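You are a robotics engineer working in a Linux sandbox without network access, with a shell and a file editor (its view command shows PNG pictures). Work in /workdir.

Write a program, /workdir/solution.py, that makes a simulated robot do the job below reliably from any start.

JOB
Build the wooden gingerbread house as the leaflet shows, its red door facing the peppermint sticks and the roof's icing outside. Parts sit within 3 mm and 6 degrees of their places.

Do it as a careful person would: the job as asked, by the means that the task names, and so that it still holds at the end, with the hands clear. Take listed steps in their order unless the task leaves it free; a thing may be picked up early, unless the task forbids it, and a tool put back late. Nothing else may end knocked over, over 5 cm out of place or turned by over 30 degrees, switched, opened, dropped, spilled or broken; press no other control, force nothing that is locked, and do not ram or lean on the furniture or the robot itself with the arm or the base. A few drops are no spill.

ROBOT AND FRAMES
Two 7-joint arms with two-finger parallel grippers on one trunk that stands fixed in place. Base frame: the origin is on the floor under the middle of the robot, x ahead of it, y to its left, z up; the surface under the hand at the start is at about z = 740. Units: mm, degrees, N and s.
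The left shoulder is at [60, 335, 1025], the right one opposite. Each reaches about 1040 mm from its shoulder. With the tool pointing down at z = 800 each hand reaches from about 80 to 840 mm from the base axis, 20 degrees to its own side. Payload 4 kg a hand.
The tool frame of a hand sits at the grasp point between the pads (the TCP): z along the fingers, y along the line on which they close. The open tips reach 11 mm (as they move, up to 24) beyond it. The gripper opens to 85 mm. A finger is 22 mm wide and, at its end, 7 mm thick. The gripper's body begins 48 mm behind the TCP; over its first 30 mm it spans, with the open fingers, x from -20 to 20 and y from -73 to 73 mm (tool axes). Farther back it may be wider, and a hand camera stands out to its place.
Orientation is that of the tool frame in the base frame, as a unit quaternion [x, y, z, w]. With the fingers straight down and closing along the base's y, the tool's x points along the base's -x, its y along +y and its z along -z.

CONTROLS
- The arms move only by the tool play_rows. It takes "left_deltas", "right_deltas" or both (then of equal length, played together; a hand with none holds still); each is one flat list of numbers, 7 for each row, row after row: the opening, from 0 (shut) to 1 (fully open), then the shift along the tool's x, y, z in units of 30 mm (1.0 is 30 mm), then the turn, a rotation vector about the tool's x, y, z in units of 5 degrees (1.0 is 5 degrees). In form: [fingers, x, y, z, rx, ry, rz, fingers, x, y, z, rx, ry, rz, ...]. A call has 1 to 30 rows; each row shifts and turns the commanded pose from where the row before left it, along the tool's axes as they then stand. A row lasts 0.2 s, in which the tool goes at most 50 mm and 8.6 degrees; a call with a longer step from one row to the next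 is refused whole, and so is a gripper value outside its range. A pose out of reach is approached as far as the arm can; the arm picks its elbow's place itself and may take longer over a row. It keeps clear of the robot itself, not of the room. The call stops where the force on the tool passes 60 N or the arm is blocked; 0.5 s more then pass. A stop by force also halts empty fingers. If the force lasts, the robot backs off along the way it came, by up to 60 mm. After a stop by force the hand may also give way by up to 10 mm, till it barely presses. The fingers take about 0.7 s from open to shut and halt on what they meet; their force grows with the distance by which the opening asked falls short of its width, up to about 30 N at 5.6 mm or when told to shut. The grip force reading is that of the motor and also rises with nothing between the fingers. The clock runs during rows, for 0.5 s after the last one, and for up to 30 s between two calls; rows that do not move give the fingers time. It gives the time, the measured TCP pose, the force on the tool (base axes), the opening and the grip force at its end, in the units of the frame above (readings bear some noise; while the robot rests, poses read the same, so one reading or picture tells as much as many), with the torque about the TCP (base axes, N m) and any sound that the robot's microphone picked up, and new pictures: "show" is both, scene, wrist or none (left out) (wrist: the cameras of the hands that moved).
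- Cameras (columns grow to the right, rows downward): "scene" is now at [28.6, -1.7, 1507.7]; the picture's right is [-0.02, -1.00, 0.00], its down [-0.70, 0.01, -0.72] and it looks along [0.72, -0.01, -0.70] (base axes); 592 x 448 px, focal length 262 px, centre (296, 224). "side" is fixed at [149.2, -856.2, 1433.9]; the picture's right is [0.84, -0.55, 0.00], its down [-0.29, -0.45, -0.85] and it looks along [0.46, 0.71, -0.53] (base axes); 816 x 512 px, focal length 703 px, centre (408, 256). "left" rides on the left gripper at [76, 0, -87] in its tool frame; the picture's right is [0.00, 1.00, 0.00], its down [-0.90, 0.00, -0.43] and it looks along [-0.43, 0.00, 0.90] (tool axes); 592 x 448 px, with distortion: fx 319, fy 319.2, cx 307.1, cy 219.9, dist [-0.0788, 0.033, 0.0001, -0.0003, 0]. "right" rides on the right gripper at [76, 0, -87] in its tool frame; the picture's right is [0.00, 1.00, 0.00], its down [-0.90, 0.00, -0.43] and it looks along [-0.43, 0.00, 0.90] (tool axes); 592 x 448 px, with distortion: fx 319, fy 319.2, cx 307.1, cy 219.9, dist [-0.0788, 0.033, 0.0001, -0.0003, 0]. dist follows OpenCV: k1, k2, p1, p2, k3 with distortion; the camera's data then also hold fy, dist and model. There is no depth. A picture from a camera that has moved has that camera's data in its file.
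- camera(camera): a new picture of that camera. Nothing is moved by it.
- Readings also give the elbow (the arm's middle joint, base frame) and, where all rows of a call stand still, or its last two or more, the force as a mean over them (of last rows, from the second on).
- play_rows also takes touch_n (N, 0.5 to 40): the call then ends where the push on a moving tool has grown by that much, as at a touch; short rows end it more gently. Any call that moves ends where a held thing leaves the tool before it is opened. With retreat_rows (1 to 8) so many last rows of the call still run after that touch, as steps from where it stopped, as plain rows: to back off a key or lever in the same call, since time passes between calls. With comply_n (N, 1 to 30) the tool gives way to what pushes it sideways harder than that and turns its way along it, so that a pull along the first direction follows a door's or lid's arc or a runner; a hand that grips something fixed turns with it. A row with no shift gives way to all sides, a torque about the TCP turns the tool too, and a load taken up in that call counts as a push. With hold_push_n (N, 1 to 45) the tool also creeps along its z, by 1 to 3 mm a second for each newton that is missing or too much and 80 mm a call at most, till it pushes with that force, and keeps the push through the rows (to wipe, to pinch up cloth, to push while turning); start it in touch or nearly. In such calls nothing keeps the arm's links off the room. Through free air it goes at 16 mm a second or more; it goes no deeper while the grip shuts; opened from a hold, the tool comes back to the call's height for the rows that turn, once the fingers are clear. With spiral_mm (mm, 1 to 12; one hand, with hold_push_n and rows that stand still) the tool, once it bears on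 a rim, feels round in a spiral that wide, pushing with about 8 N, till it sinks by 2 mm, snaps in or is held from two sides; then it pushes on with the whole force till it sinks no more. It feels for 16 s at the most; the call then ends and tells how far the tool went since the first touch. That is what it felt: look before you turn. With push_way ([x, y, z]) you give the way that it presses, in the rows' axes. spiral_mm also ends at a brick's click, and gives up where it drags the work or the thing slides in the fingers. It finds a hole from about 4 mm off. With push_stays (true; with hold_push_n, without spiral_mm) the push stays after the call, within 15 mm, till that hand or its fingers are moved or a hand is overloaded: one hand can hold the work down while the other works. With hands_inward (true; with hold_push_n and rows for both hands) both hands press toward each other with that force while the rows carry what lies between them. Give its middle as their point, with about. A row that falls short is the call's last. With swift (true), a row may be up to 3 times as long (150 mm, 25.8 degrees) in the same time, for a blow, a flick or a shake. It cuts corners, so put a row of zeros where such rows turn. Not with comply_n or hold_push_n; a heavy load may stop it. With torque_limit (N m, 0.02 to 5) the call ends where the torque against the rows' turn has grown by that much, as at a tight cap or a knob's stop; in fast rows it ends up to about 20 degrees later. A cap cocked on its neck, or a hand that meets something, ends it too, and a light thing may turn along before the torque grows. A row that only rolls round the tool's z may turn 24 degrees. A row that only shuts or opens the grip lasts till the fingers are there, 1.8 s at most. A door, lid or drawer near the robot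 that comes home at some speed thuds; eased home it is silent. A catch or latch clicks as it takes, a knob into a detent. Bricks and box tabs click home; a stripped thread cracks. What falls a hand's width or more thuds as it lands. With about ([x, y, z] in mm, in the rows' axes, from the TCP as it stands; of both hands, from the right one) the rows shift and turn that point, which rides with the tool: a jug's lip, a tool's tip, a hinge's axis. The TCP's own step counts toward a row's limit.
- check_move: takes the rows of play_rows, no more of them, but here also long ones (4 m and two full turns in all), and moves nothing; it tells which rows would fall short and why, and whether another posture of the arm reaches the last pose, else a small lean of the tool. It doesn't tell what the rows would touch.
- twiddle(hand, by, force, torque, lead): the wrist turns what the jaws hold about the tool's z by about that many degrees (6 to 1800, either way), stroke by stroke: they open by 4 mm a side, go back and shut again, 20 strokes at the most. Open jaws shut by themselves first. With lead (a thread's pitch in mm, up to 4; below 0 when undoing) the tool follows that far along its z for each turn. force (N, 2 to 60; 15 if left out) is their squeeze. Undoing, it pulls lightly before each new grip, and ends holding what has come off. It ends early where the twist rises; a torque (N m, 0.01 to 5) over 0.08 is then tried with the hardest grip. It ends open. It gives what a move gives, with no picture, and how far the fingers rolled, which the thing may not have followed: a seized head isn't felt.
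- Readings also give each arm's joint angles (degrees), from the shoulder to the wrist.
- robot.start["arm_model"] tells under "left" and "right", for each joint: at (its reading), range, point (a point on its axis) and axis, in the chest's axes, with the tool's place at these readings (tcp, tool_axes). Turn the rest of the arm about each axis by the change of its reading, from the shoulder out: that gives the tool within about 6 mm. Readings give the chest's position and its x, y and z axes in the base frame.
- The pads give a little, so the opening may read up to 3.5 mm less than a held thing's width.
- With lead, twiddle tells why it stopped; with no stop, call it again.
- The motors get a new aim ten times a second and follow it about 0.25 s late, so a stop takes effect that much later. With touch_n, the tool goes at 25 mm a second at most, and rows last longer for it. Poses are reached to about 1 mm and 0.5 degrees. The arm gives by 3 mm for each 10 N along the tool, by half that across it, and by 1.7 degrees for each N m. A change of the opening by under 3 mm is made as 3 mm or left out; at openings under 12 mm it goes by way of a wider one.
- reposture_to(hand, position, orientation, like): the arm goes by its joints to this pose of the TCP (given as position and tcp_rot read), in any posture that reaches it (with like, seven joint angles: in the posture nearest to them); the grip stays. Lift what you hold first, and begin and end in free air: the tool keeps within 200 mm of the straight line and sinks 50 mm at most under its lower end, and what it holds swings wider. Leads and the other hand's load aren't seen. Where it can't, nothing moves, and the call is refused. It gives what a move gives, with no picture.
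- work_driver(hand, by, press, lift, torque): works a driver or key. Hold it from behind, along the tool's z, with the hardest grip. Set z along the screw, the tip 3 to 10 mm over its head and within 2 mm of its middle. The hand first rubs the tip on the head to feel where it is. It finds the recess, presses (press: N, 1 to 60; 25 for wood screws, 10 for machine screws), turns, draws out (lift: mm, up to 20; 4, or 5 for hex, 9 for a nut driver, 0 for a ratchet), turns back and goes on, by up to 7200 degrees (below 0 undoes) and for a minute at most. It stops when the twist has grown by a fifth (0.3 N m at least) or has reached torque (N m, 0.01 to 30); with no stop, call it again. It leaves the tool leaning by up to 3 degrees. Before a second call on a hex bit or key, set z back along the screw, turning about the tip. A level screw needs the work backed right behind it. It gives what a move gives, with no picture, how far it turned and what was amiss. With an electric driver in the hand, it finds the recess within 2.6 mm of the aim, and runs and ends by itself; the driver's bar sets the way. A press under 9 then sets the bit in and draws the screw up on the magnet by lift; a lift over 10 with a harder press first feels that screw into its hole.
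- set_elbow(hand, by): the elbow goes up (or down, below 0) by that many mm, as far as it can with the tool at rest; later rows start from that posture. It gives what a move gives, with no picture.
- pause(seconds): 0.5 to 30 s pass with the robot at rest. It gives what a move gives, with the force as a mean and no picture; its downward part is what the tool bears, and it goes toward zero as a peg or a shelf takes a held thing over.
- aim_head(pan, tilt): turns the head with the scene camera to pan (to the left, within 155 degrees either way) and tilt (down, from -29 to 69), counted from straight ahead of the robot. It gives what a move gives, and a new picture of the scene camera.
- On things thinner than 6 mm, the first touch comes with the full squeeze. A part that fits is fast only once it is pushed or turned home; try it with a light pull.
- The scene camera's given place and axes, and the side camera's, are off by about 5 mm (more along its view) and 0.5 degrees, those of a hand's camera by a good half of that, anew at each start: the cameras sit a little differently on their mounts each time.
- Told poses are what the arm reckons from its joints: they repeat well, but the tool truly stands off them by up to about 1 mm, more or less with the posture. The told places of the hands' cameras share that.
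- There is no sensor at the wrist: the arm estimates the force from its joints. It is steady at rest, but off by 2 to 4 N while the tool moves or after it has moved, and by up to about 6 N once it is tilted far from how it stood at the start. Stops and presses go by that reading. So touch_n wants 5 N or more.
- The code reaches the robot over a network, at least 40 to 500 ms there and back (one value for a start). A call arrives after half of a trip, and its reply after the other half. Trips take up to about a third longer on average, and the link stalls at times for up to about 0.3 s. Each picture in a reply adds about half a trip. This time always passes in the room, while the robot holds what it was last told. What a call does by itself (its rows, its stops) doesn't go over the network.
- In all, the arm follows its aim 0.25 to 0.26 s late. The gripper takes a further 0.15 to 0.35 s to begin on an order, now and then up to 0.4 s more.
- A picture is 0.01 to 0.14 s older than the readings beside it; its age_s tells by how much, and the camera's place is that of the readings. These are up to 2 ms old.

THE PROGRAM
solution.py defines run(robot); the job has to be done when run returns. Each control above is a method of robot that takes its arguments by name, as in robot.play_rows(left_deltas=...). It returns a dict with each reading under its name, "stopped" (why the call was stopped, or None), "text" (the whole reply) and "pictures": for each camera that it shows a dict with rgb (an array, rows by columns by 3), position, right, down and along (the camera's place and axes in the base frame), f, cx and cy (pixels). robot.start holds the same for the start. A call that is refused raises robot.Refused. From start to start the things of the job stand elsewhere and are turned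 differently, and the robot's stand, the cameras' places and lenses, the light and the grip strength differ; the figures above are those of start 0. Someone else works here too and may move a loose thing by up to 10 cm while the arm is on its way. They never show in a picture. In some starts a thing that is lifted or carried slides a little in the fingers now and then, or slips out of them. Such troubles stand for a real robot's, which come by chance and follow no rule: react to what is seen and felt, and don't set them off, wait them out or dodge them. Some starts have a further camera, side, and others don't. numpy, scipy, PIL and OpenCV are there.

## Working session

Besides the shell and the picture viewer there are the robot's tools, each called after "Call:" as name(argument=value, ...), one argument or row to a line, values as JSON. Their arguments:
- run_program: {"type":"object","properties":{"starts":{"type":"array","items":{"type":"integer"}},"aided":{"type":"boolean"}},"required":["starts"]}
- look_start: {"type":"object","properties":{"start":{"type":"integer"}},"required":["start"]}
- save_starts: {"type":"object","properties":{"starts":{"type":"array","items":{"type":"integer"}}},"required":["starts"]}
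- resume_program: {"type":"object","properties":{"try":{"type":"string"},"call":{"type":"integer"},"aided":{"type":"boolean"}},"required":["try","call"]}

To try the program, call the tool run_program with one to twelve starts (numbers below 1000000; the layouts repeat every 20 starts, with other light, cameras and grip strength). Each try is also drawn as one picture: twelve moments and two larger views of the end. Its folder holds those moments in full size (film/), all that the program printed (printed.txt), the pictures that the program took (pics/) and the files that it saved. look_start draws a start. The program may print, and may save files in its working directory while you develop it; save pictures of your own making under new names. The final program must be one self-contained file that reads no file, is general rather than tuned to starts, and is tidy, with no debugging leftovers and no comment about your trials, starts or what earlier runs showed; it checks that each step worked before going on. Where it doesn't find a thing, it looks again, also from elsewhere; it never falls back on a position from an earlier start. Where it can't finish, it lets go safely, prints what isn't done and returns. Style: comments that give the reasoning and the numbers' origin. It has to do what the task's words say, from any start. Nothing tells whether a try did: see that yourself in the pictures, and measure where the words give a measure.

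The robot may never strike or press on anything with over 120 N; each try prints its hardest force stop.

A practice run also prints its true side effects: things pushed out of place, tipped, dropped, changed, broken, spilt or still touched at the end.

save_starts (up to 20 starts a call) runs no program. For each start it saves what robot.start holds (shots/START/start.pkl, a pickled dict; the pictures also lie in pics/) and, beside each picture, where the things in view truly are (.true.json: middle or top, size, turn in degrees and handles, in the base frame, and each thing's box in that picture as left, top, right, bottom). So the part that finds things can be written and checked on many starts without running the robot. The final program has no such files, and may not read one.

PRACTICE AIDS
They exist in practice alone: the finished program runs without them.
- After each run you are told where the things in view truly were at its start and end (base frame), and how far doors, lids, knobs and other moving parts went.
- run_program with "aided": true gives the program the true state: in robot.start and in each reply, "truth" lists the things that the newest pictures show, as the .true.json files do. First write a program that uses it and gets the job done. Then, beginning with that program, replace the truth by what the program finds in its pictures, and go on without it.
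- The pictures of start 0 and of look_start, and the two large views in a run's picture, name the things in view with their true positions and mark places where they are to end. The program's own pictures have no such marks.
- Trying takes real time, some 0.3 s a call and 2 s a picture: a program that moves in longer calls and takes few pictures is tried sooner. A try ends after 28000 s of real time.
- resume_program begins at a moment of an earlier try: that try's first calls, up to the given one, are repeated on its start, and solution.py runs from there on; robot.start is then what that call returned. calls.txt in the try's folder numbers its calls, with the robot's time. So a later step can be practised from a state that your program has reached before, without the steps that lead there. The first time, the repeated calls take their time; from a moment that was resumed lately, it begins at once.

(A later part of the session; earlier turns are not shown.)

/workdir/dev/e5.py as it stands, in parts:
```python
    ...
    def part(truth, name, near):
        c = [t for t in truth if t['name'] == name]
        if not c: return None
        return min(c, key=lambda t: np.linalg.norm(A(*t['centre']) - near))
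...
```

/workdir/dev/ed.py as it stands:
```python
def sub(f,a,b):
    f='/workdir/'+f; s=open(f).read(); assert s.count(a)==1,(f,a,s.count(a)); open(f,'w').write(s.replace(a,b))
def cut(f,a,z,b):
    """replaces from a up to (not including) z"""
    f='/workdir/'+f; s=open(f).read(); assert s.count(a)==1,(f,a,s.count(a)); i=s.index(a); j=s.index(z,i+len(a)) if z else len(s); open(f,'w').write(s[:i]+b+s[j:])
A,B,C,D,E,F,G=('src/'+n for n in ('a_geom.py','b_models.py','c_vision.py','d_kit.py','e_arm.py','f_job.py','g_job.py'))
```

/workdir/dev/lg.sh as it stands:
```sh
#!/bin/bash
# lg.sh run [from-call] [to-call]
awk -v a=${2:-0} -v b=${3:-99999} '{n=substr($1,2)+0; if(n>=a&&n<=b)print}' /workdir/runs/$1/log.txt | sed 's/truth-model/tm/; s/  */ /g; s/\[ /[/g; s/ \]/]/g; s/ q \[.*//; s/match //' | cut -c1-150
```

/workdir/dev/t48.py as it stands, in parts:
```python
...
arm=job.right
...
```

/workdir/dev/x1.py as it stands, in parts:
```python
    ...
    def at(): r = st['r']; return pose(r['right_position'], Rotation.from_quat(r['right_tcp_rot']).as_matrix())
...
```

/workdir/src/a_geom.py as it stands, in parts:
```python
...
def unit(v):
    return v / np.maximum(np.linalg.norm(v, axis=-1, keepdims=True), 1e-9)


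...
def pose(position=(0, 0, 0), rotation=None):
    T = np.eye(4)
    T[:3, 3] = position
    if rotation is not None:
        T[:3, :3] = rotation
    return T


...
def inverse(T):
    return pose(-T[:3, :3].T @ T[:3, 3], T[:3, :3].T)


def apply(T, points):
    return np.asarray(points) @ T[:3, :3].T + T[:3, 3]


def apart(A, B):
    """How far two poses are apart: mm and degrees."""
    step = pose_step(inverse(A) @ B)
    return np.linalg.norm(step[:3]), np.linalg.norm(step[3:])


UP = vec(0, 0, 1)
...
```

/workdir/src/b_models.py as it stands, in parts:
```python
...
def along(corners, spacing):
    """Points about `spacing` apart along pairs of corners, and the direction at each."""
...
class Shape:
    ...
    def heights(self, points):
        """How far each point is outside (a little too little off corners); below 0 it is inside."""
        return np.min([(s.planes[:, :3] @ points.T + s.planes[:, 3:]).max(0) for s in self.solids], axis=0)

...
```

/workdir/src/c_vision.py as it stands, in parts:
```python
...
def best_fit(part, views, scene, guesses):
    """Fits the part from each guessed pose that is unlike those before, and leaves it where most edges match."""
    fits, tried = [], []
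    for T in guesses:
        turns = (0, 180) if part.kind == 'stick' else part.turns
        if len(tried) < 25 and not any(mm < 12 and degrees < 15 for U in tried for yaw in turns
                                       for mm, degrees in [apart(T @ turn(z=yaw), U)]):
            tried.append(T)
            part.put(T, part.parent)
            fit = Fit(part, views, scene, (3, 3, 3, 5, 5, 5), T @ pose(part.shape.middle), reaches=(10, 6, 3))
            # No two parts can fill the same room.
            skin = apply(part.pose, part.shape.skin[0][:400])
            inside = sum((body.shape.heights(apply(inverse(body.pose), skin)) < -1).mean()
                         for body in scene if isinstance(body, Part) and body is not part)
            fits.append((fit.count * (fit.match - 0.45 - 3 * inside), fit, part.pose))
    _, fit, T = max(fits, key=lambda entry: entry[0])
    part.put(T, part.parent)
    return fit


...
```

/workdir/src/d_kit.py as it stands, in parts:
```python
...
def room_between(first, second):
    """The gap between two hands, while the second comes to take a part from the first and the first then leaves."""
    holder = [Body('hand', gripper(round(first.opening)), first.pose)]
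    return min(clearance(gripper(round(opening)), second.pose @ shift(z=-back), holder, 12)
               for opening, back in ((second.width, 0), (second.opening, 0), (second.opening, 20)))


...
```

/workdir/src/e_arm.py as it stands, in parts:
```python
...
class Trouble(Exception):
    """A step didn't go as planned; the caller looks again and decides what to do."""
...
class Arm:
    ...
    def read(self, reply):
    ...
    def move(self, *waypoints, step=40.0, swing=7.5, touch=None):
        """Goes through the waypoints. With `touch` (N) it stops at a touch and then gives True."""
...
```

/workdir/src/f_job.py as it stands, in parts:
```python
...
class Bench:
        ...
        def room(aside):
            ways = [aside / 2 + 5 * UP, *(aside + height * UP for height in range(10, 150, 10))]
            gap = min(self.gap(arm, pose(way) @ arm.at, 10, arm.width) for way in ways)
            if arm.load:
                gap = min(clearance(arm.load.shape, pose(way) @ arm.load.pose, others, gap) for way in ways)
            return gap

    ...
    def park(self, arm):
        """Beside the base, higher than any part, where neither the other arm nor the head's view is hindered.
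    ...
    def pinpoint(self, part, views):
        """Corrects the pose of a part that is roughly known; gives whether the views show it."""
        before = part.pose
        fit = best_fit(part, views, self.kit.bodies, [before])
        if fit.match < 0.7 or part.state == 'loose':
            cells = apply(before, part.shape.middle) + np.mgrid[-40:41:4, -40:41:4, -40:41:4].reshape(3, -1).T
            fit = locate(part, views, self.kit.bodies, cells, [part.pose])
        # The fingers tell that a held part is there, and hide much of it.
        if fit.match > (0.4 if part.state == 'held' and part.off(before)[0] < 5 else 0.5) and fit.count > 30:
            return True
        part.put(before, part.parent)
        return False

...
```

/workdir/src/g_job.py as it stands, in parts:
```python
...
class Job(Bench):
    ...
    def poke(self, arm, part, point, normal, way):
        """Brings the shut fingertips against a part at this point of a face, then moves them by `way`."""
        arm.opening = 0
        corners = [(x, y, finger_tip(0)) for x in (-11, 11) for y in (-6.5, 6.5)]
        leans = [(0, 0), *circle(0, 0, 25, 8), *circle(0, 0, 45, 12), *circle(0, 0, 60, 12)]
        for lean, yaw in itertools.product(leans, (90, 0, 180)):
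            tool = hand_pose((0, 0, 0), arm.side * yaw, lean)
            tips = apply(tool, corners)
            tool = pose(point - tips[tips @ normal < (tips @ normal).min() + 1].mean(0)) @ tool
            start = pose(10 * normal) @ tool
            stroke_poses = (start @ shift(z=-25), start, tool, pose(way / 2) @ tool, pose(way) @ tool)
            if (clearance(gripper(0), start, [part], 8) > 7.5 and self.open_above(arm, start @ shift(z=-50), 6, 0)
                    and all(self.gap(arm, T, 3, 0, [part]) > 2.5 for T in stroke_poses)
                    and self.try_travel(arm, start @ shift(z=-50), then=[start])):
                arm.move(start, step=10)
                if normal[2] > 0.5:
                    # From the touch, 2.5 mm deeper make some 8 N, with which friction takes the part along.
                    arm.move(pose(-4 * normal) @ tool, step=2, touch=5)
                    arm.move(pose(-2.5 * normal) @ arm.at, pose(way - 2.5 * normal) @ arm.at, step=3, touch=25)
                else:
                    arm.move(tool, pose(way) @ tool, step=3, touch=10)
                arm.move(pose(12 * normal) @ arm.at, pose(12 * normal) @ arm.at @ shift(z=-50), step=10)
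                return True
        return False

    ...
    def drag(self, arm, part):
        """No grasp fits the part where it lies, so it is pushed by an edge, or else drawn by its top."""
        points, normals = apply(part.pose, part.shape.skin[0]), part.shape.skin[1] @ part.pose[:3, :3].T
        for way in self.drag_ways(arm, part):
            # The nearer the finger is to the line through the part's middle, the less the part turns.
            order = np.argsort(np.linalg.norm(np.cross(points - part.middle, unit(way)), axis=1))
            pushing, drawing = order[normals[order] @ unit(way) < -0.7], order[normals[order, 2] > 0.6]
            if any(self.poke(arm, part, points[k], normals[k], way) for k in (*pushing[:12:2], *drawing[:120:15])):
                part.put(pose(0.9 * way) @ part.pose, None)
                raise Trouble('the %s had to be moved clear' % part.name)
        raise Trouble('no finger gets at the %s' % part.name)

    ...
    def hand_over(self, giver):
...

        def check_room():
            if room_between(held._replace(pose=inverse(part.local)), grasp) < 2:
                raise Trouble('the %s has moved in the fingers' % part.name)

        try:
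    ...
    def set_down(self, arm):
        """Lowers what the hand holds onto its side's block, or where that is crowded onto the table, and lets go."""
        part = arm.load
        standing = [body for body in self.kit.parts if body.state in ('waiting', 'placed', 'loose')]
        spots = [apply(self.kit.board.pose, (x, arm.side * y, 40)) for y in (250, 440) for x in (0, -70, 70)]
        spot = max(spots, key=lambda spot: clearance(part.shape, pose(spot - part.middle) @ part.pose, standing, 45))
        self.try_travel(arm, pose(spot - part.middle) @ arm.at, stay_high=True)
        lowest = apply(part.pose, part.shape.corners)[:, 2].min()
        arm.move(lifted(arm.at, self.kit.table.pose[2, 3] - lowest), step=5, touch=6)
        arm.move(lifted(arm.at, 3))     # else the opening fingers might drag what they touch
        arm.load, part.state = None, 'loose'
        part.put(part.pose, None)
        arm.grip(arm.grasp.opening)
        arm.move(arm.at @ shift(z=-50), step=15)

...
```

```bash
cd /workdir && cat src/e_arm.py src/d_kit.py
```

```text
# ---------------------------------------------------------------- moving

class Trouble(Exception):
    """A step didn't go as planned; the caller looks again and decides what to do."""


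class Shortfall(Trouble):
    """From its present posture the arm can't get to its aim."""


class Failure(Exception):
    """The job can't be finished."""


def hand_pose(position, yaw, lean=(0, 0)):
    """Fingers down, turned by `yaw` about the vertical, then leaned by a level rotation vector."""
    return pose(position) @ turn(*lean) @ turn(z=yaw) @ FINGERS_DOWN


class Arm:
    """One arm with its gripper and its camera."""

    # A posture well inside all joint ranges, elbow up and outward (the two arms read alike
    # in mirrored postures). With the elbow straight up the arm may flip over at its shoulder.
    POSTURE = [-15.0, 38.0, -55.0, 95.0, 32.0, 65.0, 55.0]
    # The camera in the tool's frame, as the robot's description gives it.
    CAMERA = shift(76.2, 0, -86.9) @ turn(y=-25.45) @ turn(z=90)

    def __init__(self, robot, name):
        self.robot, self.name = robot, name
        self.side = 1 if name == 'left' else -1
        self.hand = Body('hand', gripper(85), np.eye(4))
        # Corrections: of the arm's base, of the camera's mount and colours, and of the tool's told position.
        self.world, self.mount, self.white, self.offset = np.eye(4), np.eye(4), vec(200, 200, 200), np.zeros(3)
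        self.load = self.grasp = None
        self.is_wound_up = True     # its joints may be far from POSTURE
        self.backdrop = None        # what the elbow has to keep off
        self.model = robot.start['arm_model'][name]
        self.chest = pose(robot.start['chest position'], np.transpose(robot.start['chest axes']))
        self.read(robot.start)
        self.opening = self.width

    @property
    def at(self):
        return self.hand.local

    def read(self, reply):
        self.width = reply[self.name + '_grip_width']
        self.joints = np.array(reply[self.name + '_joint angles'])
        self.hand.local = self.world @ pose(self.offset + reply[self.name + '_position'],
                                            Rotation.from_quat(reply[self.name + '_tcp_rot']).as_matrix())
        self.hand.shape = gripper(int(np.clip(round(self.width), 0, 85)))
        if self.load and self.width < self.grasp.width - 4:      # the pads give by up to 3.5 mm
            part, self.load = self.load, None
            part.put(part.pose, None)
            part.state = 'lost'
            raise Trouble('the %s slipped out of the fingers' % part.name)
        return reply

    def steps(self, waypoints, step, swing):
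        """Poses along straight lines through the waypoints, at most `step` mm and `swing` degrees apart."""
        poses = [self.at]
        for goal in waypoints:
            way, about = goal[:3, 3] - poses[-1][:3, 3], pose_step(inverse(poses[-1]) @ goal)[3:]
            count = int(max(1, np.ceil(np.linalg.norm(way) / step), np.ceil(np.linalg.norm(about) / swing)))
            poses += [pose(share * way) @ poses[-1] @ turn(*share * about) for share in np.arange(1, count + 1) / count]
        return poses[1:]

    def deltas(self, poses):
        """One row to each pose. They count from the measured pose, which makes up for what the tool lags behind."""
        steps = (pose_step(inverse(A) @ B) for A, B in zip([self.at, *poses], poses))
        return {self.name + '_deltas': [float(value) for step in steps
                                        for value in (min(1, self.opening / 85), *step[:3] / 30, *step[3:] / 5)]}

    def can_follow(self, waypoints, then=()):
        poses = self.steps([*waypoints[::-(len(waypoints) // 12 + 1)][::-1], *then], 400, 80)
        return 'would fall short' not in self.robot.check_move(**self.deltas(poses[:30]))['text']

    def linkage(self, joints):
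        """At these joint angles: a point on each joint's axis, the axes, and the tool's pose."""
        T, points, axes = self.chest, [], []
        for point, axis, angle in zip(vec(*self.model['point']), vec(*self.model['axis']), joints - self.model['at']):
            points.append(apply(T, point))
            axes.append(T[:3, :3] @ axis)
            T = T @ pose(point) @ turn(*axis * angle) @ pose(-point)
        return np.array(points), np.array(axes), T @ pose(self.model['tcp'], np.transpose(self.model['tool_axes']))

    def elbow_gaps(self, poses):
        """How far the elbow is from the backdrop, now and at each pose. The arm turns its joints
        as little as it can, so a pseudo-inverse foretells the elbow's place to a few mm. To keep
        a joint from passing its end, though, it swings the elbow, by up to 5 mm for each degree."""
        joints, (low, high) = self.joints, np.transpose(self.model['range'])
        points, axes, tool = self.linkage(joints)
        elbows, swings = [points[3]], [0]
        for goal in poses:
            for _ in range(2):
                miss = pose_step(inverse(tool) @ goal).reshape(2, 3) @ tool[:3, :3].T
                rates = np.c_[np.radians(np.cross(axes, tool[:3, 3] - points)), axes].T
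                joints = joints + np.clip(np.linalg.pinv(rates) @ miss.ravel(), -20, 20)
                points, axes, tool = self.linkage(joints)
            elbows.append(points[3])
            swings.append(5 * max(0, *joints - high, *low - joints))
        return self.backdrop.shape.heights(apply(inverse(self.backdrop.pose), elbows)) - swings

    def safe_stretch(self, poses):
        """As many of the poses as leave the elbow room; where there are none, the elbow is first swung up and in."""
        for _ in range(4):
            gaps = self.elbow_gaps(poses)
            # The elbow is 55 mm in radius; where it is too near already, it may at least go no nearer.
            tight = np.flatnonzero(gaps[1:] < min(90, gaps[0] - 3))
            if not len(tight) or tight[0] > 0:
                return poses[:tight[0]] if len(tight) else poses
            self.read(self.robot.set_elbow(hand=self.name, by=40))
        self.is_wound_up = True
        raise Shortfall('the %s elbow would meet the wall' % self.name)

    def move(self, *waypoints, step=40.0, swing=7.5, touch=None):
        """Goes through the waypoints. With `touch` (N) it stops at a touch and then gives True."""
        poses, options = self.steps(waypoints, step, swing), dict(touch_n=touch) if touch else {}
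        while poses:
            stretch = self.safe_stretch(poses[:30])
            stopped = self.read(self.robot.play_rows(**self.deltas(stretch), **options))['stopped']
            self.is_wound_up |= self.joints[1] < 12 or self.joints[5] < 0      # shoulder or wrist about to flip over
            if stopped and "row's line" in stopped:
                return True
            if stopped:
                raise Trouble(stopped)
            mm, degrees = apart(self.at, stretch[-1])
            if mm > 15 or degrees > 5:
                self.is_wound_up = True
                raise Shortfall('the %s hand fell short of its aim' % self.name)
            poses = poses[len(stretch):]
            poses[:1] = self.steps(poses[:1], step, swing)      # what it lags must not make the next row too long
        return False

    def grip(self, opening):
        self.opening = opening
        self.move(self.at)

    def reposture(self, goal):
        self.read(self.robot.reposture_to(hand=self.name, position=goal[:3, 3].tolist(), like=self.POSTURE,
                                          orientation=Rotation.from_matrix(goal[:3, :3]).as_quat().tolist()))
        self.is_wound_up = False

    def look(self):
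        """A picture, once the arm has stopped creeping. The camera's told pose repeats to 0.1 mm
        in any posture and the tool's only to 1 mm, so the tool's pose is taken from the camera's."""
        self.read(self.robot.pause(seconds=0.5))
        view = View(self.robot.camera(camera=self.name)['pictures'][self.name], self.mount, self.white, self.world)
        tool = view.told @ inverse(self.CAMERA)
        self.offset = self.offset + tool[:3, 3] - self.at[:3, 3]
        self.hand.local = tool
        return view

    def yaw_and_lean(self, T):
        """The arguments of hand_pose for T. The last joint can't pass its stop, which it meets when the
        hand is turned some 35 degrees inward from yaw 0, so yaw counts on from there."""
        axis = np.cross(-UP, T[:3, 2])
        lean = unit(axis) * np.degrees(np.arctan2(np.linalg.norm(axis), -T[2, 2]))
        level = turn(*-lean) @ T @ FINGERS_DOWN
        yaw = np.degrees(np.arctan2(level[1, 0], level[0, 0]))
        return self.side * ((self.side * yaw + 40) % 360 - 40), lean[:2]

    def outward_yaw(self, T):
        """The yaw toward the arm's own side; at 90 the last joint is at ease and the camera on the outside."""
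        return self.side * self.yaw_and_lean(T)[0]

    def between(self, A, B, mm=400, degrees=30):
        """Poses from A to B, at most so far apart, that turn the way which the last joint allows."""
        (yaw_a, lean_a), (yaw_b, lean_b) = self.yaw_and_lean(A), self.yaw_and_lean(B)
        way = B[:3, 3] - A[:3, 3]
        count = int(max(np.linalg.norm(way) / mm, np.linalg.norm([yaw_b - yaw_a, *(lean_b - lean_a)]) / degrees)) + 1
        return [hand_pose(A[:3, 3] + s * way, yaw_a + s * (yaw_b - yaw_a), lean_a + s * (lean_b - lean_a))
                for s in np.arange(count + 1) / count]


def calibrate(arm, base, sightings):
    """Finds how a hand's camera sits on its mount, and with that where the base is.

    The base stands level and still while the hand turns and leans over it. A sighting is a view,
    the base's pose as fitted to that view alone, and the fit's information.
    """
    start = base.pose
    unseen = np.diag([0.15 ** 2] * 3 + [0.04 ** 2] * 3)     # scatter of the told camera poses

    def misses(x):
        out = [x[:3] / 4, x[3:6] / 0.4, pose_step(start @ step_pose(x[6:]))[3:5] / 0.02]
        for view, seen, information in sightings:
            expected = view.pose @ inverse(view.told @ step_pose(x[:6])) @ start @ step_pose(x[6:])
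            root = np.linalg.cholesky(np.linalg.inv(information + np.eye(6) * 1e-3) + unseen)
            out.append(np.linalg.solve(root, pose_step(inverse(seen) @ expected)))
        return np.concatenate(out)

    x = least_squares(misses, np.zeros(12), loss='soft_l1').x
    arm.mount = step_pose(x[:6])
    base.put(start @ step_pose(x[6:]), None)
    return abs(misses(x)[8:]).max()


# ---------------------------------------------------------------- the kit

BASE_Z = 774.0      # first guess of the base's top: table 740, pastry board 14, base 20
HOUSE_X = 30.0      # the middle of the house, on the base


class Part(Body):
    """A part of the house. It starts at `seat` on its block; `place` is its pose on the base."""

    def __init__(self, name, kind, shape, block, seat, place):
        super().__init__(name, shape, seat, block)
        self.kind, self.block, self.seat, self.place = kind, block, seat, place
        self.is_round = kind in ('stick', 'gumdrop')
        # The turns about its own upright after which it looks the same.
        self.turns = range(0, 360, 15) if self.is_round else (0,) if kind == 'roof' or 'door' in name else (0, 180)
        self.state = 'waiting'      # then held and placed; after a fall, lost and then loose
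        self.is_pinpointed = False  # while loose: seen closely, and not touched since
        self.troubles = 0
        self.earlier_troubles = 0   # those from before it was last picked up

    def off(self, home):
        """How far its middle is from where it would be at this pose, and how far it is turned: mm and degrees."""
        mm = np.linalg.norm(self.middle - apply(home, self.shape.middle))
        if self.is_round:
            upright = self.pose[:3, 2] @ home[:3, 2]
            return mm, np.degrees(np.arccos(min(1, abs(upright) if self.kind == 'stick' else upright)))
        return mm, min(apart(self.pose, home @ turn(z=yaw))[1] for yaw in self.turns)


def roof_place(side, slope=SLOPE):
    """A roof panel with its foot in the hooks of one side (1 is the left), at this slope."""
    return (shift(HOUSE_X, side * HOOK[0], HOOK[1]) @ turn(z=-90 * side) @ turn(y=90 - SLOPE)
            @ shift(z=PLATE * np.sin(np.radians(slope - SLOPE))) @ turn(y=SLOPE - slope) @ shift(-PLATE / 2, 0, TAB))


class Kit:
    """The base, the two slotted blocks and the parts, in the order of the leaflet's steps.

    The base's x axis points from the sticks' holes to the house, so the door looks along -x.
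    `where` is the base's pose; the blocks' poses are first guesses, which the pictures then correct.
    """

    def __init__(self, where):
        self.base = Body('snow base', snow_base(), where)
        self.board = Body('board', Shape([box('board', (-160, 160), (-380, 380), (-14, 0))]), where @ shift(10, 0, -20))
        self.table = Body('table', Shape([box('table', (-210, 600), (-1500, 630), (-40, 0))]), shift(z=-14), self.board)
        # The leaflets lean back somewhere behind the board, and a wall runs along the table's left end.
        leaflets = Solid('room', *([(220, y, 0), (280, y, 260), (500, y, 260), (500, y, 0)] for y in (-900, 150)))
        side_wall = box('room', (-900, 600), (630, 700), (-40, 1200))
        self.backdrop = Body('backdrop', Shape([leaflets, side_wall]), np.eye(4), self.board)
        left = Body('left block', slotted_block(
            [slot(x, 0, 6.8, width) for x, width in ((105, 60.8), (55, 60.8), (5, 44.8), (-45, 44.8))]
            + [slot(-100, y, 6.8, 16.8) for y in (-40, 40)]), where @ shift(10, 250, -2))
        right = Body('right block', slotted_block(
            [slot(105, 0, 6.8, 125.8), slot(55, 0, 6.8, 125.8), slot(-5, 0, 16.8, 14.8)]
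            + [circle(-45, y, 6.4) for y in (-55, 55)]
            + [circle(-100, y, 4.4) for y in (-55, 0, 55)]), where @ shift(10, -250, -2))
        self.holders = [self.base, left, right]
        self.parts = [
            Part('window gable', 'gable', gable(False), left, shift(105), shift(75)),
            Part('door gable', 'gable', gable(True), left, shift(55), shift(-15)),
            Part('right wall', 'wall', wall(), left, shift(5), shift(HOUSE_X, -50) @ turn(z=-90)),
            Part('left wall', 'wall', wall(), left, shift(-45), shift(HOUSE_X, 50) @ turn(z=-90)),
            Part('right roof panel', 'roof', roof(), right, shift(55), roof_place(-1)),
            Part('left roof panel', 'roof', roof(), right, shift(105), roof_place(1)),
            Part('chimney', 'chimney', chimney(), right, shift(-5), shift(HOUSE_X, 0, 108.5)),
            Part('left stick', 'stick', stick(), right, shift(-45, 55), shift(-47, 32)),
            Part('right stick', 'stick', stick(), right, shift(-45, -55), shift(-47, -32)),
            Part('left tree', 'tree', tree(), left, shift(-100, -40), shift(-22, 98)),
            Part('right tree', 'tree', tree(), left, shift(-100, 40), shift(-22, -98)),
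            Part('red gumdrop', 'gumdrop', gumdrop('red'), right, shift(-100, -55), shift(-76, 80)),
            Part('yellow gumdrop', 'gumdrop', gumdrop('yellow'), right, shift(-100, 55), shift(-80, 0)),
            Part('green gumdrop', 'gumdrop', gumdrop('green'), right, shift(-100, 0), shift(-76, -80))]

    def on(self, holder):
        return [part for part in self.parts if part.parent is holder]

    @property
    def bodies(self):
        """Everything whose place is known."""
        known = [part for part in self.parts if part.state != 'lost']
        return [self.table, self.backdrop, self.board, *self.holders, *known]


# ---------------------------------------------------------------- grasps

class Grasp(typing.NamedTuple):
    """The tool's pose in a part's frame, the opening to come with, and the width between the pads."""
    pose: np.ndarray
    opening: float
    width: float
    for_placing: bool = False


def placing_grasps(part, side):
    """How the hand of this side holds a part to place it: from above, in each of its like turns."""
    height, aside, tilt, opening, width = dict(
        gable=(98, 0, 0, 32, 6), wall=(58, 0, 0, 26, 6), tree=(58, 0, 0, 26, 6),
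        roof=(66, 22, 0, 26, 6),            # beside the notch
        chimney=(50, 0, 0, 50, 30),
        stick=(50, 7, -14, 30, 12),         # for these the hand leans back from the roof's overhang
        gumdrop=(30.5, 4, -12, 36, 21))[part.kind]
    tool = FINGERS_DOWN @ turn(y=tilt) @ shift(aside)
    return [Grasp(shift(z=height) @ turn(z=yaw + 90 * side) @ tool, opening, width, True) for yaw in part.turns]


def pinches(part):
    """Where a part has two parallel faces: a pose midway between them, with y across them, and their distance."""
    across = dict(x=turn(z=90), y=turn(), z=turn(x=90))
    listed = dict(
        gable=[(0, 0, -6, 'y', 60)],
        wall=[(0, 0, -6, 'y', 44), (0, 0, 27, 'z', 78), (0, 30, 33, 'z', 66), (0, -30, 33, 'z', 66),
              (0, 0, 22, 'y', 81.8)],
        tree=[(0, 0, -6, 'y', 16), (0, 0, 0, 'y', 23.6)],
        roof=[*((5.5, y, 27.5, 'z', 8) for y in (-25, 0, 25)),
              *((0, y, 29.5, 'z', 83) for y in (-56, -40, -24, 24, 40, 56)), (0, 0, 24, 'z', 72)],
        chimney=[(0, 0, -4, 'x', 16), (0, 0, -4, 'y', 14), (0, 0, 30, 'x', 29.6), (0, 0, 24, 'y', 32),
                 (0, 0, 19.75, 'z', 63.5)],
        stick=[(0, 0, z, 'y', 12) for z in (-4, 8, 24, 40)] + [(0, 0, 17.75, 'z', 59.5)],
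        gumdrop=[(0, 0, -6, 'y', 8), (0, 0, 7, 'y', 21.5), (0, 0, 4.5, 'z', 32)])[part.kind]
    if part.kind in ('gable', 'wall', 'tree', 'roof'):
        listed += [(0, y, z, 'x', PLATE) for y in range(-54, 55, 18) for z in range(-4, 110, 18)
                   if (part.shape.heights(np.insert(circle(y, z, 4, 4), 0, 0, 1)) < 0).all()]
    spins = [0]
    if part.is_round:       # level across it as it lies, a little off that, and square to it
        spins = np.degrees(np.arctan2(part.pose[2, 1], part.pose[2, 0])) + vec(0, 20, -20, 90)
    return [(turn(z=spin) @ shift(x, y, z) @ across[axis], width) for x, y, z, axis, width in listed
            for spin in (spins if axis == 'y' else spins[:1])]


def shallow_grasps(part):
    """Tool poses all round each pinch, with the fingertips only just at it, and the pinch's width."""
    return [(middle @ turn(y=angle) @ shift(aside, 0, -finger_tip(width)), width) for middle, width in pinches(part)
            for angle in range(0, 360, 15) for aside in ((0,) if width == PLATE else (0, -6.5, 6.5, -9, 9))]


def hold(part, tool, width):
    """How many square mm of the part both pads would bear on; 0 if the fingers would meet it elsewhere first."""
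    pad = np.mgrid[-10:11:2, 0:1, -36.5:0:1.5].reshape(3, -1).T + (0, 0, finger_tip(width))
    bearing = [part.shape.heights(apply(tool, pad + (0, side * (width / 2 - 0.8), 0))) < 0 for side in (1, -1)]
    area = 2 * 1.5 * np.all(bearing, 0).sum()
    free = area and clearance(gripper(round(width + 4)), tool @ shift(z=finger_tip(width) - finger_tip(width + 4)),
                              [Body(part.name, part.shape, np.eye(4))], 2) > 1.1
    return area * free


def way_out(part, grasp):
    """The first move with a part that was loose: back the way the hand came, or out of a hole that it stands in."""
    way = part.pose[:3, 2] if grasp.for_placing else -(part.pose @ grasp.pose)[:3, 2]
    return way * (22 if way[2] > 0.99 else 50)


def room_between(first, second):
    """The gap between two hands, while the second comes to take a part from the first and the first then leaves."""
    holder = [Body('hand', gripper(round(first.opening)), first.pose)]
    return min(clearance(gripper(round(opening)), second.pose @ shift(z=-back), holder, 12)
               for opening, back in ((second.width, 0), (second.opening, 0), (second.opening, 20)))


def takeovers(part, grasp, side):
    """The placing grasps with which the hand of this side can take the part from this grasp, the roomiest first."""
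    options = placing_grasps(part, side)[::2 if part.is_round else 1]
    return ranked([(room, option) for option in options if (room := room_between(grasp, option)) > 3])


def room_to_take_over(part, grasp, side):
    """The most room, up to 12 mm, that the hand of this side would have; -3 if it can't take the part for placing."""
    if grasp.for_placing:
        return 12
    options = takeovers(part, grasp, side)
    return room_between(grasp, options[0]) if options else -3


def stopgaps(part, grasp, side):
    """Grasps with which the other hand can hold the part meanwhile, so that the hand of this side can take it anew."""
    def is_handy(tool):
        """About square to the first hand, and from the part's side, so that its top stays free."""
        return -0.6 < tool[:3, 2] @ grasp.pose[:3, 2] < 0.1 and -0.1 < tool[2, 2] < 0.6

    def has_room(option):
        alone = [Body(part.name, part.shape, np.eye(4))]
        return (clearance(gripper(round(option.opening)), option.pose, alone, 3) > 2.5
                and room_between(grasp, option) > 4 and takeovers(part, option, side))

    options = [Grasp(tool @ shift(z=8) @ turn(z=roll), min(85, width + 16), width)
               for tool, width in shallow_grasps(part) for roll in (0, 180) if width < 70 and is_handy(tool)]
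    options = ranked([(area, option) for option in options if (area := hold(part, option.pose, option.width)) > 30])
    return list(itertools.islice(filter(has_room, options), 4))
```

Call:
resume_program(
  try="027_start128",
  call=276,
  aided=true,
)

```text
start 128: the program ran to its end; ended at 511 s after 29 calls; force stops 0; side effects: none; picture: runs/028_start128/film.png
truly, at the start (base frame, mm): door gable middle [512.0, 250.0, 825.0], turned -90.0 degrees; window gable middle [564.0, 250.0, 825.0], turned -90.0 degrees; side wall panel middle [464.0, 250.0, 799.0], turned -90.0 degrees; side wall panel middle [414.0, 250.0, 799.0], turned -90.0 degrees; roof panel middle [567.0, -250.0, 801.0], turned -90.0 degrees; roof panel middle [517.0, -250.0, 801.0], turned -90.0 degrees; chimney middle [454.0, -250.0, 792.0], turned -90.0 degrees; fir tree middle [359.0, 290.0, 802.0], turned -90.0 degrees; fir tree middle [359.0, 210.0, 802.0], turned -90.0 degrees; peppermint stick middle [414.0, -195.0, 790.0], turned -90.0 degrees; peppermint stick middle [414.0, -305.0, 790.0], turned -90.0 degrees; red gumdrop middle [359.0, -305.0, 777.0], turned -90.0 degrees; yellow gumdrop middle [359.0, -195.0, 777.0], turned -90.0 degrees; green gumdrop middle [359.0, -250.0, 777.0], turned -90.0 degrees; slotted block middle [459.0, -250.0, 763.0], turned -90.0 degrees; slotted block middle [459.0, 250.0, 763.0], turned -90.0 degrees
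truly, at the end (base frame, mm): door gable middle [427.0, 0.0, 827.0], turned -90.0 degrees; window gable middle [528.0, 1.0, 827.0], turned -90.0 degrees; side wall panel middle [480.0, -32.0, 777.0], turned -83.0 degrees; side wall panel middle [414.0, 250.0, 799.0], turned -90.0 degrees; roof panel middle [567.0, -250.0, 801.0], turned -90.0 degrees; roof panel middle [517.0, -250.0, 801.0], turned -90.0 degrees; chimney middle [454.0, -250.0, 792.0], turned -90.0 degrees; fir tree middle [359.0, 290.0, 802.0], turned -90.0 degrees; fir tree middle [359.0, 210.0, 802.0], turned -90.0 degrees; peppermint stick middle [414.0, -195.0, 790.0], turned -90.0 degrees; peppermint stick middle [414.0, -305.0, 790.0], turned -90.0 degrees; red gumdrop middle [359.0, -305.0, 777.0], turned -90.0 degrees; yellow gumdrop middle [359.0, -195.0, 777.0], turned -90.0 degrees; green gumdrop middle [359.0, -250.0, 777.0], turned -90.0 degrees; snow base middle [449.0, 0.0, 764.0], turned -90.0 degrees; oak pastry board middle [459.0, 0.0, 747.0], turned -90.0 degrees
d 2.5 touch z 0.4 force [-1.6, -0.1, 6.3] [-0.3, 6.5, 12.0] before [([480.0, -20.0, 777.0], -83.0, 90)] after [([480.0, -20.0, 777.0], -83.0, 90)]
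d 5 touch z 0.2 force [-1.6, -2.0, 12.7] [-0.3, 7.7, 21.0] before [([480.0, -20.0, 777.0], -83.0, 90)] after [([481.0, -26.0, 777.0], -84.0, 90)]
d 8 touch z 0.1 force [-2.2, -3.1, 19.8] [0.9, 12.1, 32.8] before [([481.0, -26.0, 777.0], -84.0, 90)] after [([480.0, -32.0, 777.0], -83.0, 90)]
```

```bash
cd /workdir && cat > /tmp/e.py <<'EOF'
exec(open('dev/ed.py').read())
sub(C, """            # No two parts can fill the same room.
            skin = apply(part.pose, part.shape.skin[0][:400])
            inside = sum((body.shape.heights(apply(inverse(body.pose), skin)) < -1).mean()
                         for body in scene if isinstance(body, Part) and body is not part)
            fits.append((fit.count * (fit.match - 0.45 - 3 * inside), fit, part.pose))
""", """            # No two parts can fill the same room, and a held part must lie between the pads.
            skin = apply(part.pose, part.shape.skin[0][:400])
            inside = sum((body.shape.heights(apply(inverse(body.pose), skin)) < -1).mean()
                         for body in scene if isinstance(body, Part) and body is not part)
            is_possible = part.state != 'held' or part.shape.heights(apply(inverse(part.local), pads)).min() < 0
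            fits.append(((is_possible, fit.count * (fit.match - 0.45 - 3 * inside)), fit, part.pose))
""")
sub(C, """    fits, tried = [], []
    for T in guesses:
""", """    fits, tried = [], []
    pads = np.mgrid[-11:12:2, 0:1, -12:25:2].reshape(3, -1).T       # the plane midway between them
    for T in guesses:
""")
sub(F, "(0.4 if part.state == 'held' and", "(0.3 if part.state == 'held' and")
sub(G, """        def check_room():
            if room_between(held._replace(pose=inverse(part.local)), grasp) < 2:
                raise Trouble('the %s has moved in the fingers' % part.name)
""", """        planned = part.pose @ grasp.pose

        def check_room():
            # The meeting place has 25 mm to spare round both hands, and no more.
            is_far = max(apart(planned, part.pose @ grasp.pose)) > 20
            if is_far or room_between(held._replace(pose=inverse(part.local)), grasp) < 2:
                raise Trouble('the %s has moved in the fingers' % part.name)
""")
sub(G, """        part = arm.load
        standing = [body for body in self.kit.parts if body.state in""", """        part = arm.load
        if arm.at[2, 2] > -0.8:         # leaning by over 37 degrees, the forearm could meet the table first
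            self.park(arm)
        standing = [body for body in self.kit.parts if body.state in""")
sub(G, """                    # From the touch, 2.5 mm deeper make some 8 N, with which friction takes the part along.
                    arm.move(pose(-4 * normal) @ tool, step=2, touch=5)
                    arm.move(pose(-2.5 * normal) @ arm.at, pose(way - 2.5 * normal) @ arm.at, step=3, touch=25)
""", """                    # From the touch, each mm deeper makes some 3 N, with which friction takes the part along.
                    # A free part follows at 8 N; one that has stayed behind may be wedged and gets up to 20.
                    arm.move(pose(-4 * normal) @ tool, step=2, touch=5)
                    pressing = pose(-np.clip(1.5 + part.troubles, 2.5, 7) * normal) @ arm.at
                    arm.move(pressing, pose(way) @ pressing, step=3, touch=35)
""")
sub(G, """            pushing, drawing = order[normals[order] @ unit(way) < -0.7], order[normals[order, 2] > 0.6]
""", """            pushing = order[normals[order] @ unit(way) < -0.7]
            # A drawing finger slips ahead a little, so the top has to go on for 10 mm before it.
            goes_on = part.shape.heights(apply(inverse(part.pose), points + 10 * unit(way) - 3 * UP)) < 0
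            drawing = order[(goes_on & (normals[:, 2] > 0.6))[order]]
""")
EOF
python /tmp/e.py && sed -n 1,79p src/a_geom.py | grep -n "def apart" -A6; cat dev/t48.py; ls runs | tail -12; cat dev/r2.py | head -60
```

```text
72:def apart(A, B):
73-    """How far two poses are apart: mm and degrees."""
74-    step = pose_step(inverse(A) @ B)
75-    return np.linalg.norm(step[:3]), np.linalg.norm(step[3:])
76-
77-
78-UP = vec(0, 0, 1)
exec(open('/workdir/dev/lib.py').read())
class R0: start=pickle.load(open('/workdir/shots/0/start.pkl','rb'))
job=Job(R0()); job.lay_out(shift(449,0,774)); kit=job.kit
for a in job.arms: a.hand.local=kit.board.pose@hand_pose((20,a.side*310,260),a.side*90)
for p in kit.parts[:2]: p.parent,p.local,p.state=kit.base,p.place,'placed'
p=kit.parts[2]; p.state='loose'; T=turn(z=7)@turn(y=-90); p.put(pose(vec(480,-19,777)-apply(T,p.shape.middle))@T,None)
arm=job.right
class Got(Exception): pass
def tt(arm,goal,**k): raise Got(arm.yaw_and_lean(goal))
job.try_travel=tt
for y in (-55,-45,-35,-25,-15,-5):
    try: print(y,job.poke(arm,p,vec(480,y,780),UP,vec(0,-90,0)))
    except Got as g: print(y,g)
026_start107
026_start111
026_start114
026_start115
026_start119
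027_start122
027_start125
027_start126
027_start128
027_start133
027_start139
028_start128

def run(robot):
    job = Job(Rec(robot))
    job.prepare()
    P = job.kit.parts
    mode = int(RNG.integers(0, 5))
    idx = {0: [0, 2, 4, 6, 7, 11], 1: [1, 3, 5, 6, 9, 12], 2: [2, 4, 8, 10, 13], 3: [3, 5, 7, 9, 11], 4: [6, 8, 10, 12, 13]}[mode]
    DROP.update(P[i].name for i in idx)
    print('mode', mode)
    samples = []
    for i, part in enumerate(P):
        if i not in idx and (i > 6 or (i > 3 and any(p.state == 'lost' and p.kind in ('gable', 'roof') for p in P))): continue
        arm = job.arms['left' if part.block is job.kit.blocks['left'] else 'right']
        try:
            job.install(part)
        except Trouble as e:
            log('TROUBLE', part.name, e)
            if part.state != 'lost': print('TROUBLE', part.name, e); break
            p = part.middle; views = []
            arm.opening = 85
            arm.move(lifted(arm.at, max(10, 960 - arm.at[2, 3])))
            for yaw in (0, 90, 180):
                try:
                    job.travel(arm, hand_pose((p[0], p[1], 975), arm.side * yaw)); arm.look()
                    views.append((CTX['n'], arm.name, arm.mount, arm.white, arm.world, {a.name: (a.at, a.width) for a in job.arms.values()}, CTX['truth']))
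                except Trouble as e: log(e)
            log('LOOK', truth_of(part))
            samples.append((part.name, views, [(b.name, b.pose, getattr(b, 'state', None)) for b in (job.kit.board, *job.kit.holders, *P)]))
            pickle.dump(samples, open('samples.pkl', 'wb'))
    for arm in job.arms.values():
        if not arm.load: job.park(arm)
    print('time', CTX['t'])
```

```bash
cd /workdir && grep -n "TROUBLE\|PRACTICE" runs/027_start128/log.txt | head -30; grep -n "TROUBLE\|PRACTICE" runs/027_start139/log.txt | head -20; cat dev/r1.py | head -70
```

```text
37:[51 87] PRACTICE DROP window gable 8 12 [86.15 67.66 86.09]
38:[51 87] TROUBLE in insert practice drop
164:[173 278] PRACTICE DROP right wall 12 13 [ 31.54 -34.57 166.18]
165:[173 278] TROUBLE in insert practice drop
247:[249 424] TROUBLE in drag the right wall had to be moved clear
248:[249 424] TROUBLE in fetch the right wall had to be moved clear
292:[280 484] TROUBLE in drag the right wall had to be moved clear
293:[280 484] TROUBLE in fetch the right wall had to be moved clear
366:[311 547] TROUBLE in drag the right wall had to be moved clear
367:[311 547] TROUBLE in fetch the right wall had to be moved clear
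411:[342 604] TROUBLE in drag the right wall had to be moved clear
412:[342 604] TROUBLE in fetch the right wall had to be moved clear
486:[372 664] TROUBLE in drag the right wall had to be moved clear
487:[372 664] TROUBLE in fetch the right wall had to be moved clear
531:[403 721] TROUBLE in drag the right wall had to be moved clear
532:[403 721] TROUBLE in fetch the right wall had to be moved clear
634:[434 788] TROUBLE in drag the right wall had to be moved clear
635:[434 788] TROUBLE in fetch the right wall had to be moved clear
679:[465 848] TROUBLE in drag the right wall had to be moved clear
680:[465 848] TROUBLE in fetch the right wall had to be moved clear
724:[496 906] TROUBLE in drag the right wall had to be moved clear
725:[496 906] TROUBLE in fetch the right wall had to be moved clear
769:[527 965] TROUBLE in drag the right wall had to be moved clear
770:[527 965] TROUBLE in fetch the right wall had to be moved clear
874:[558 1035] TROUBLE in drag the right wall had to be moved clear
875:[558 1035] TROUBLE in fetch the right wall had to be moved clear
921:[589 1096] TROUBLE in drag the right wall had to be moved clear
922:[589 1096] TROUBLE in fetch the right wall had to be moved clear
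966:[620 1154] TROUBLE in drag the right wall had to be moved clear
967:[620 1154] TROUBLE in fetch the right wall had to be moved clear
306:[243 366] PRACTICE DROP left stick 8 14 [-81.97 -57.05  57.07]
307:[243 366] TROUBLE in insert practice drop
438:[359 562] PRACTICE DROP right stick 8 14 [ -48.03 -140.96   51.53]
439:[359 562] TROUBLE in insert practice drop
574:[472 739] PRACTICE DROP left tree 5 6 [-27.16 109.15 113.81]
575:[472 739] TROUBLE in insert practice drop
731:[587 919] PRACTICE DROP red gumdrop 5 17 [ -89.09 -183.83   56.5 ]
732:[587 919] TROUBLE in insert practice drop
806:[649 1031] TROUBLE in hand_over stopped in row 9 (left hand): the force on the tool passed its limit at 64 N (the readings are from after the stop); the commanded pose is now the measured one
830:[678 1080] TROUBLE in hand_over the red gumdrop is not seen in the fingers
845:[699 1110] TROUBLE in hand_over the red gumdrop is not seen in the fingers
858:[720 1141] TROUBLE in hand_over the left hand fell short of its aim
864:[726 1160] TROUBLE in set_down stopped in row 17 (right hand): the arm was blocked (forearm on something outside); the commanded pose is now the measured one
870:[730 1168] TROUBLE in set_down stopped in row 16 (right hand): the arm was blocked; the commanded pose is now the measured one
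876:[734 1175] TROUBLE in set_down stopped in row 16 (right hand): the arm was blocked (forearm on something outside); the commanded pose is now the measured one
882:[738 1183] TROUBLE in set_down stopped in row 16 (right hand): the arm was blocked (forearm on something outside); the commanded pose is now the measured one
888:[742 1191] TROUBLE in set_down stopped in row 17 (right hand): the arm was blocked (forearm on something outside); the commanded pose is now the measured one
894:[746 1199] TROUBLE in set_down stopped in row 16 (right hand): the arm was blocked (forearm on something outside); the commanded pose is now the measured one
900:[750 1206] TROUBLE in set_down stopped in row 16 (right hand): the arm was blocked (forearm on something outside); the commanded pose is now the measured one
906:[754 1214] TROUBLE in set_down stopped in row 17 (right hand): the arm was blocked (forearm on something outside); the commanded pose is now the measured one

def run(robot):
    job = Job(Rec(robot))
    job.prepare()
    for part in job.kit.parts:
        try:
            job.install(part)
        except Trouble as e:
            print('TROUBLE', part.name, e); log('TROUBLE', part.name, e)
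            arm = job.arms['left' if part.block is job.kit.blocks['left'] else 'right']
            if part.state != 'lost': break
            p = part.middle; print('lost at', p - job.kit.base.pose[:3, 3])
            arm.opening = 85
            arm.move(lifted(arm.at, max(10, 960 - arm.at[2, 3])))
            for yaw in (0, 90, 180):
                try:
                    job.travel(arm, hand_pose((p[0], p[1], 960), arm.side * yaw)); arm.look()
                    log('LOOK', truth_of(part))
                except Trouble as e: log(e)
            print(truth_of(part), part.middle)
            job.park(arm); job.head_view()
    for arm in job.arms.values():
        if not arm.load: job.park(arm)
    job.head_view()
    for b in job.kit.parts: log('END', b.name, b.state, truth_of(b))
    print('time', CTX['t'], [b.name for b in job.kit.parts if b.state != 'placed'])
```

```bash
cd /workdir && cat dev/replay.py; cat dev/lib.py | head -60; cat dev/r2.py >/dev/null; dev/lg.sh 027_start139 587 650 | grep -v "   move" | cut -c1-140 | tail -42
```

```text
# replays a recorded run through the current library; job is left at the state of call `upto`
class Stop(BaseException): pass
class Replay:
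    class Refused(Exception): pass
    def __init__(s, run, upto):
        s.R = records(run); s.start = s.R[0][2]; s.k = 0; s.upto = upto
    def __getattr__(s, name):
        def call(**kw):
            while True:
                if s.k >= s.upto or s.k + 1 >= len(s.R): raise Stop()
                s.k += 1
                n, k, r = s.R[s.k]
                if n == name: break
                if name == 'check_move': s.k -= 1; return dict(text='')
                if n != 'check_move': print('MISMATCH', s.k, n, name); raise Stop()
            if isinstance(r, tuple): raise s.Refused(r[1])
            return r
        return call
VIEWS = {}
def replay(run, upto):
    robot = Replay(run, upto); job = Job(robot)
    look = job.look
    def look2(arm):
        v = look(arm); VIEWS[robot.k] = v; return v
    job.look = look2
    try: job.build()
    except Stop: pass
    return job
def keep_state(job, name):
    B = [job.kit.board, *job.kit.holders, *job.kit.parts]
    pickle.dump(([(b.name, b.local, b.parent.name if b.parent else None, getattr(b, 'state', None)) for b in B],
                 {k: (v.__dict__ | dict(hands=[(h.shape.corners[:, 1].max(), h.pose) for h in v.hands])) for k, v in list(VIEWS.items())[-8:]}), open(name, 'wb'))
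import glob,pickle,json,time
for f in sorted(glob.glob('/workdir/src/[a-y]_*.py')): exec(compile(open(f).read(),f,'exec'),globals())
np.set_printoptions(suppress=True, precision=2, linewidth=200)
def loadpic(f):
    d=json.load(open(f.replace('.png','.json'))); d['rgb']=cv2.imread(f)[:,:,::-1].copy(); return d
def draw(view, edges=(), sc=2, gamma=0.8, crop=None):
    im=(255*(np.clip(view.raw[:,:,::-1],0,255)/255.)**gamma).astype(np.uint8)
    im=cv2.resize(im,None,fx=sc,fy=sc,interpolation=cv2.INTER_CUBIC)
    for e in edges:
        if e.view is not view: continue
        for p,f,m in zip(e.pixels,e.found,e.merit):
            ok=((m>0)&(abs(f)<1)).any()
            cv2.circle(im,tuple(np.round(((p+.5)*sc-.5)*16).astype(int)),16,(0,255,0) if ok else (255,0,255),-1,cv2.LINE_AA,4)
    if crop: im=im[crop[1]*sc:crop[3]*sc,crop[0]*sc:crop[2]*sc]
    return im
def render(view, scene):
    u,v=np.meshgrid(np.arange(view.size[0]),np.arange(view.size[1]))
    d,o,p,c=cast(view,np.c_[u.ravel(),v.ravel()].astype(float),scene)
    return c.reshape(*u.shape,3)[:,:,::-1].astype(np.uint8), o.reshape(u.shape)
def mont(ims,cols,out):
    h=max(i.shape[0] for i in ims); w=max(i.shape[1] for i in ims)
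    ims=[cv2.copyMakeBorder(i,0,h-i.shape[0],0,w-i.shape[1],0) for i in ims]
    while len(ims)%cols: ims.append(np.zeros_like(ims[0]))
    cv2.imwrite(out,np.vstack([np.hstack(ims[r:r+cols]) for r in range(0,len(ims),cols)]))
def label(im,t):
    im=np.ascontiguousarray(im); cv2.putText(im,str(t),(4,14),0,0.5,(0,255,255),1); return im
def rectify(view,T,ur,vr,res=8,grid=10,gamma=0.7):
    """plane x=0 of T, y to the right (flipped if seen from -x), z up"""
    us=np.arange(ur[0],ur[1],1/res);vs=np.arange(vr[1],vr[0],-1/res)
    U,V=np.meshgrid(us,vs)
    q=view.project(apply(T,np.stack([0*U,U,V],-1))).astype(np.float32)
    im=cv2.remap(view.raw[:,:,::-1],q,None,cv2.INTER_CUBIC)
    im=(255*(np.clip(im,0,255)/255.)**gamma).astype(np.uint8)
    if grid:
        ov=im.copy()
        for a in np.arange(np.ceil(ur[0]/grid)*grid,ur[1],grid):
            x=int(round((a-ur[0])*res)); cv2.line(ov,(x,0),(x,im.shape[0]),(255,255,0),1)
            for o in (im,ov): cv2.putText(o,str(int(a)),(x+2,12),0,0.4,(0,255,255),1)
        for a in np.arange(np.ceil(vr[0]/grid)*grid,vr[1],grid):
            y=int(round((vr[1]-a)*res)); cv2.line(ov,(0,y),(im.shape[1],y),(255,255,0),1)
            for o in (im,ov): cv2.putText(o,str(int(a)),(2,y-2),0,0.4,(0,255,255),1)
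        im=cv2.addWeighted(im,0.75,ov,0.25,0)
    return im
def records(run):
    out=[]
    with open(f'/workdir/runs/{run}/rec.pkl','rb') as f:
        while True:
            try: n,kw,r=pickle.load(f)
            except EOFError: break
            if isinstance(r,dict) and r.get('pictures'):
                for p in r['pictures'].values(): p['rgb']=cv2.imdecode(p['rgb'],-1)
            out.append((n,kw,r))
    return out
def pictures(run):
    """list of dict(cam,pic,tool{left,right},width{},truth)"""
    out=[];last=None
    for i,(n,kw,r) in enumerate(records(run)):
        if not isinstance(r,dict): continue
        if 'left_position' in r: last=r
        if n!='start':
[625 982] -> verify True
[625 982] verify right chimney
[625 982] fit chimney 0.88 n 345 [-0.37 -0.17 -0.91 0.45 0.38 -0.58] tm [-0.43 0.42 0.93] yaw -90.0 tilt 0
[625 982] -> verify True
[625 982] verify right left stick
[625 982] fit left stick 0.75 n 118 [0.22 0.47 0.87 0.69 1.14 -1.19] tm [-0.88 0.6 -0.29] yaw -1.0 tilt 180
[625 982] -> verify True
[625 982] verify right right stick
[625 982] fit right stick 0.82 n 112 [0.51 -0.3 0.55 0.52 -1.05 -1.17] tm [-0.77 0.68 -0.01] yaw 18.0 tilt 0
[625 982] -> verify True
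[625 982] verify right left tree
[625 982] fit left tree 0.97 n 156 [-0.49 -0.28 0.07 -0.09 0.03 -0.29] tm [-0.66 0.44 0.64] yaw -90.0 tilt 0
[625 982] -> verify True
[625 982] verify right right tree
[625 982] fit right tree 0.92 n 137 [-0.27 0.22 -0.05 -0.08 -0.38 0.3] tm [-0.31 -0.07 0.64] yaw -90.0 tilt 0
[625 982] -> verify True
[625 982] -> inspect True
[625 982] fetch red gumdrop
[625 982] loose_grasps right red gumdrop
[627 993] move right at [356.53 -286.75 848.16] err [-0.56 1.17 -1.36] 0.32 w 39.1
[629 994] fit red gumdrop 0.82 n 89 [0.06 -0.21 0.08 0.03 0.04 0.15] tm [-0.68 1.05 0.5] yaw 28.0 tilt 86
[629 994] GRASP w 22/40 tip [-5. -2. 0.] yaw -50 lean [-5. -4.] 
[629 994] take right red gumdrop
[630 995] move right at [357.94 -289.37 844.84] err [0.4 -0.77 0.19] 0.25 w 39.1
[631 997] move right 10 at [360.14 -291.47 809.14] err [0.1 0.09 -0.72] 0.40 w 39.1
[632 999] move right 10 at [360.64 -292.07 800.34] err [-0.11 0.34 0.42] 0.35 w 39.1
[633 1000] move right at [360.64 -292.17 800.44] err [0. -0.1 0.1] 0.15 w 21.7
[634 1002] move right at [359.54 -290.17 822.54] err [0.57 0.22 0.24] 0.11 w 21.7
[634 1002] hand_over right
[638 1010] move right at [349.74 -247.07 933.74] err [-0.13 -0.05 -0.49] 0.29 w 21.7
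[640 1015] move left at [346.73 -147.74 1003.09] err [0.04 -0.43 -0.32] 0.31 w 36.0
[644 1018] best red gumdrop 0.39 n 124 at [348.24 -230.99 922.4] tilt 49 tm [-0.24 -0.01 0.6] yaw 109.0 tilt 49
[644 1018] best red gumdrop 0.55 n 49 at [368.68 -187.22 973.47] tilt 129 tm [-20.68 -43.78 -50.47] yaw 109.0 tilt 49
[644 1018] best red gumdrop 0.54 n 48 at [368.49 -187.32 973.43] tilt 129 tm [-20.49 -43.68 -50.43] yaw 109.0 tilt 49
[644 1018] ELBOW left 3 13 raised 0 gaps [207.18 197.15] [4.3 29.3 -53.2 109.4 -21.9 17. -34.8]
[646 1026] ELBOW left 10 10 raised 1 gaps [126.39 215.69] [-10.9 54.4 -67.7 115.2 -72.4 10.3 40.3]
[647 1028] STOPPED stopped in row 9 (left hand): the force on the tool passed its limit at 64 N (the readings are from after the stop); the 
[648 1030] ELBOW left 2 2 raised 1 gaps [129.26 93.56] [-8.5 86.3 -55.6 91.8 -56. 60.3 59.4]
[649 1031] move left at [414.67 -78.29 954.77] err [-0.92 -1.94 -1.26] 0.51 w 36.0
[649 1031] TROUBLE in hand_over stopped in row 9 (left hand): the force on the tool passed its limit at 64 N (the readings are from after th
[649 1031] ELBOW left 1 9 raised 0 gaps [93.79 50.09] [-13.5 86.3 -52.1 90.3 -51.7 65.8 56.9]
[650 1032] ELBOW left 1 9 raised 0 gaps [88.88 50.09] [-14.2 86. -52.1 91.5 -51.7 65.6 57.3]
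```

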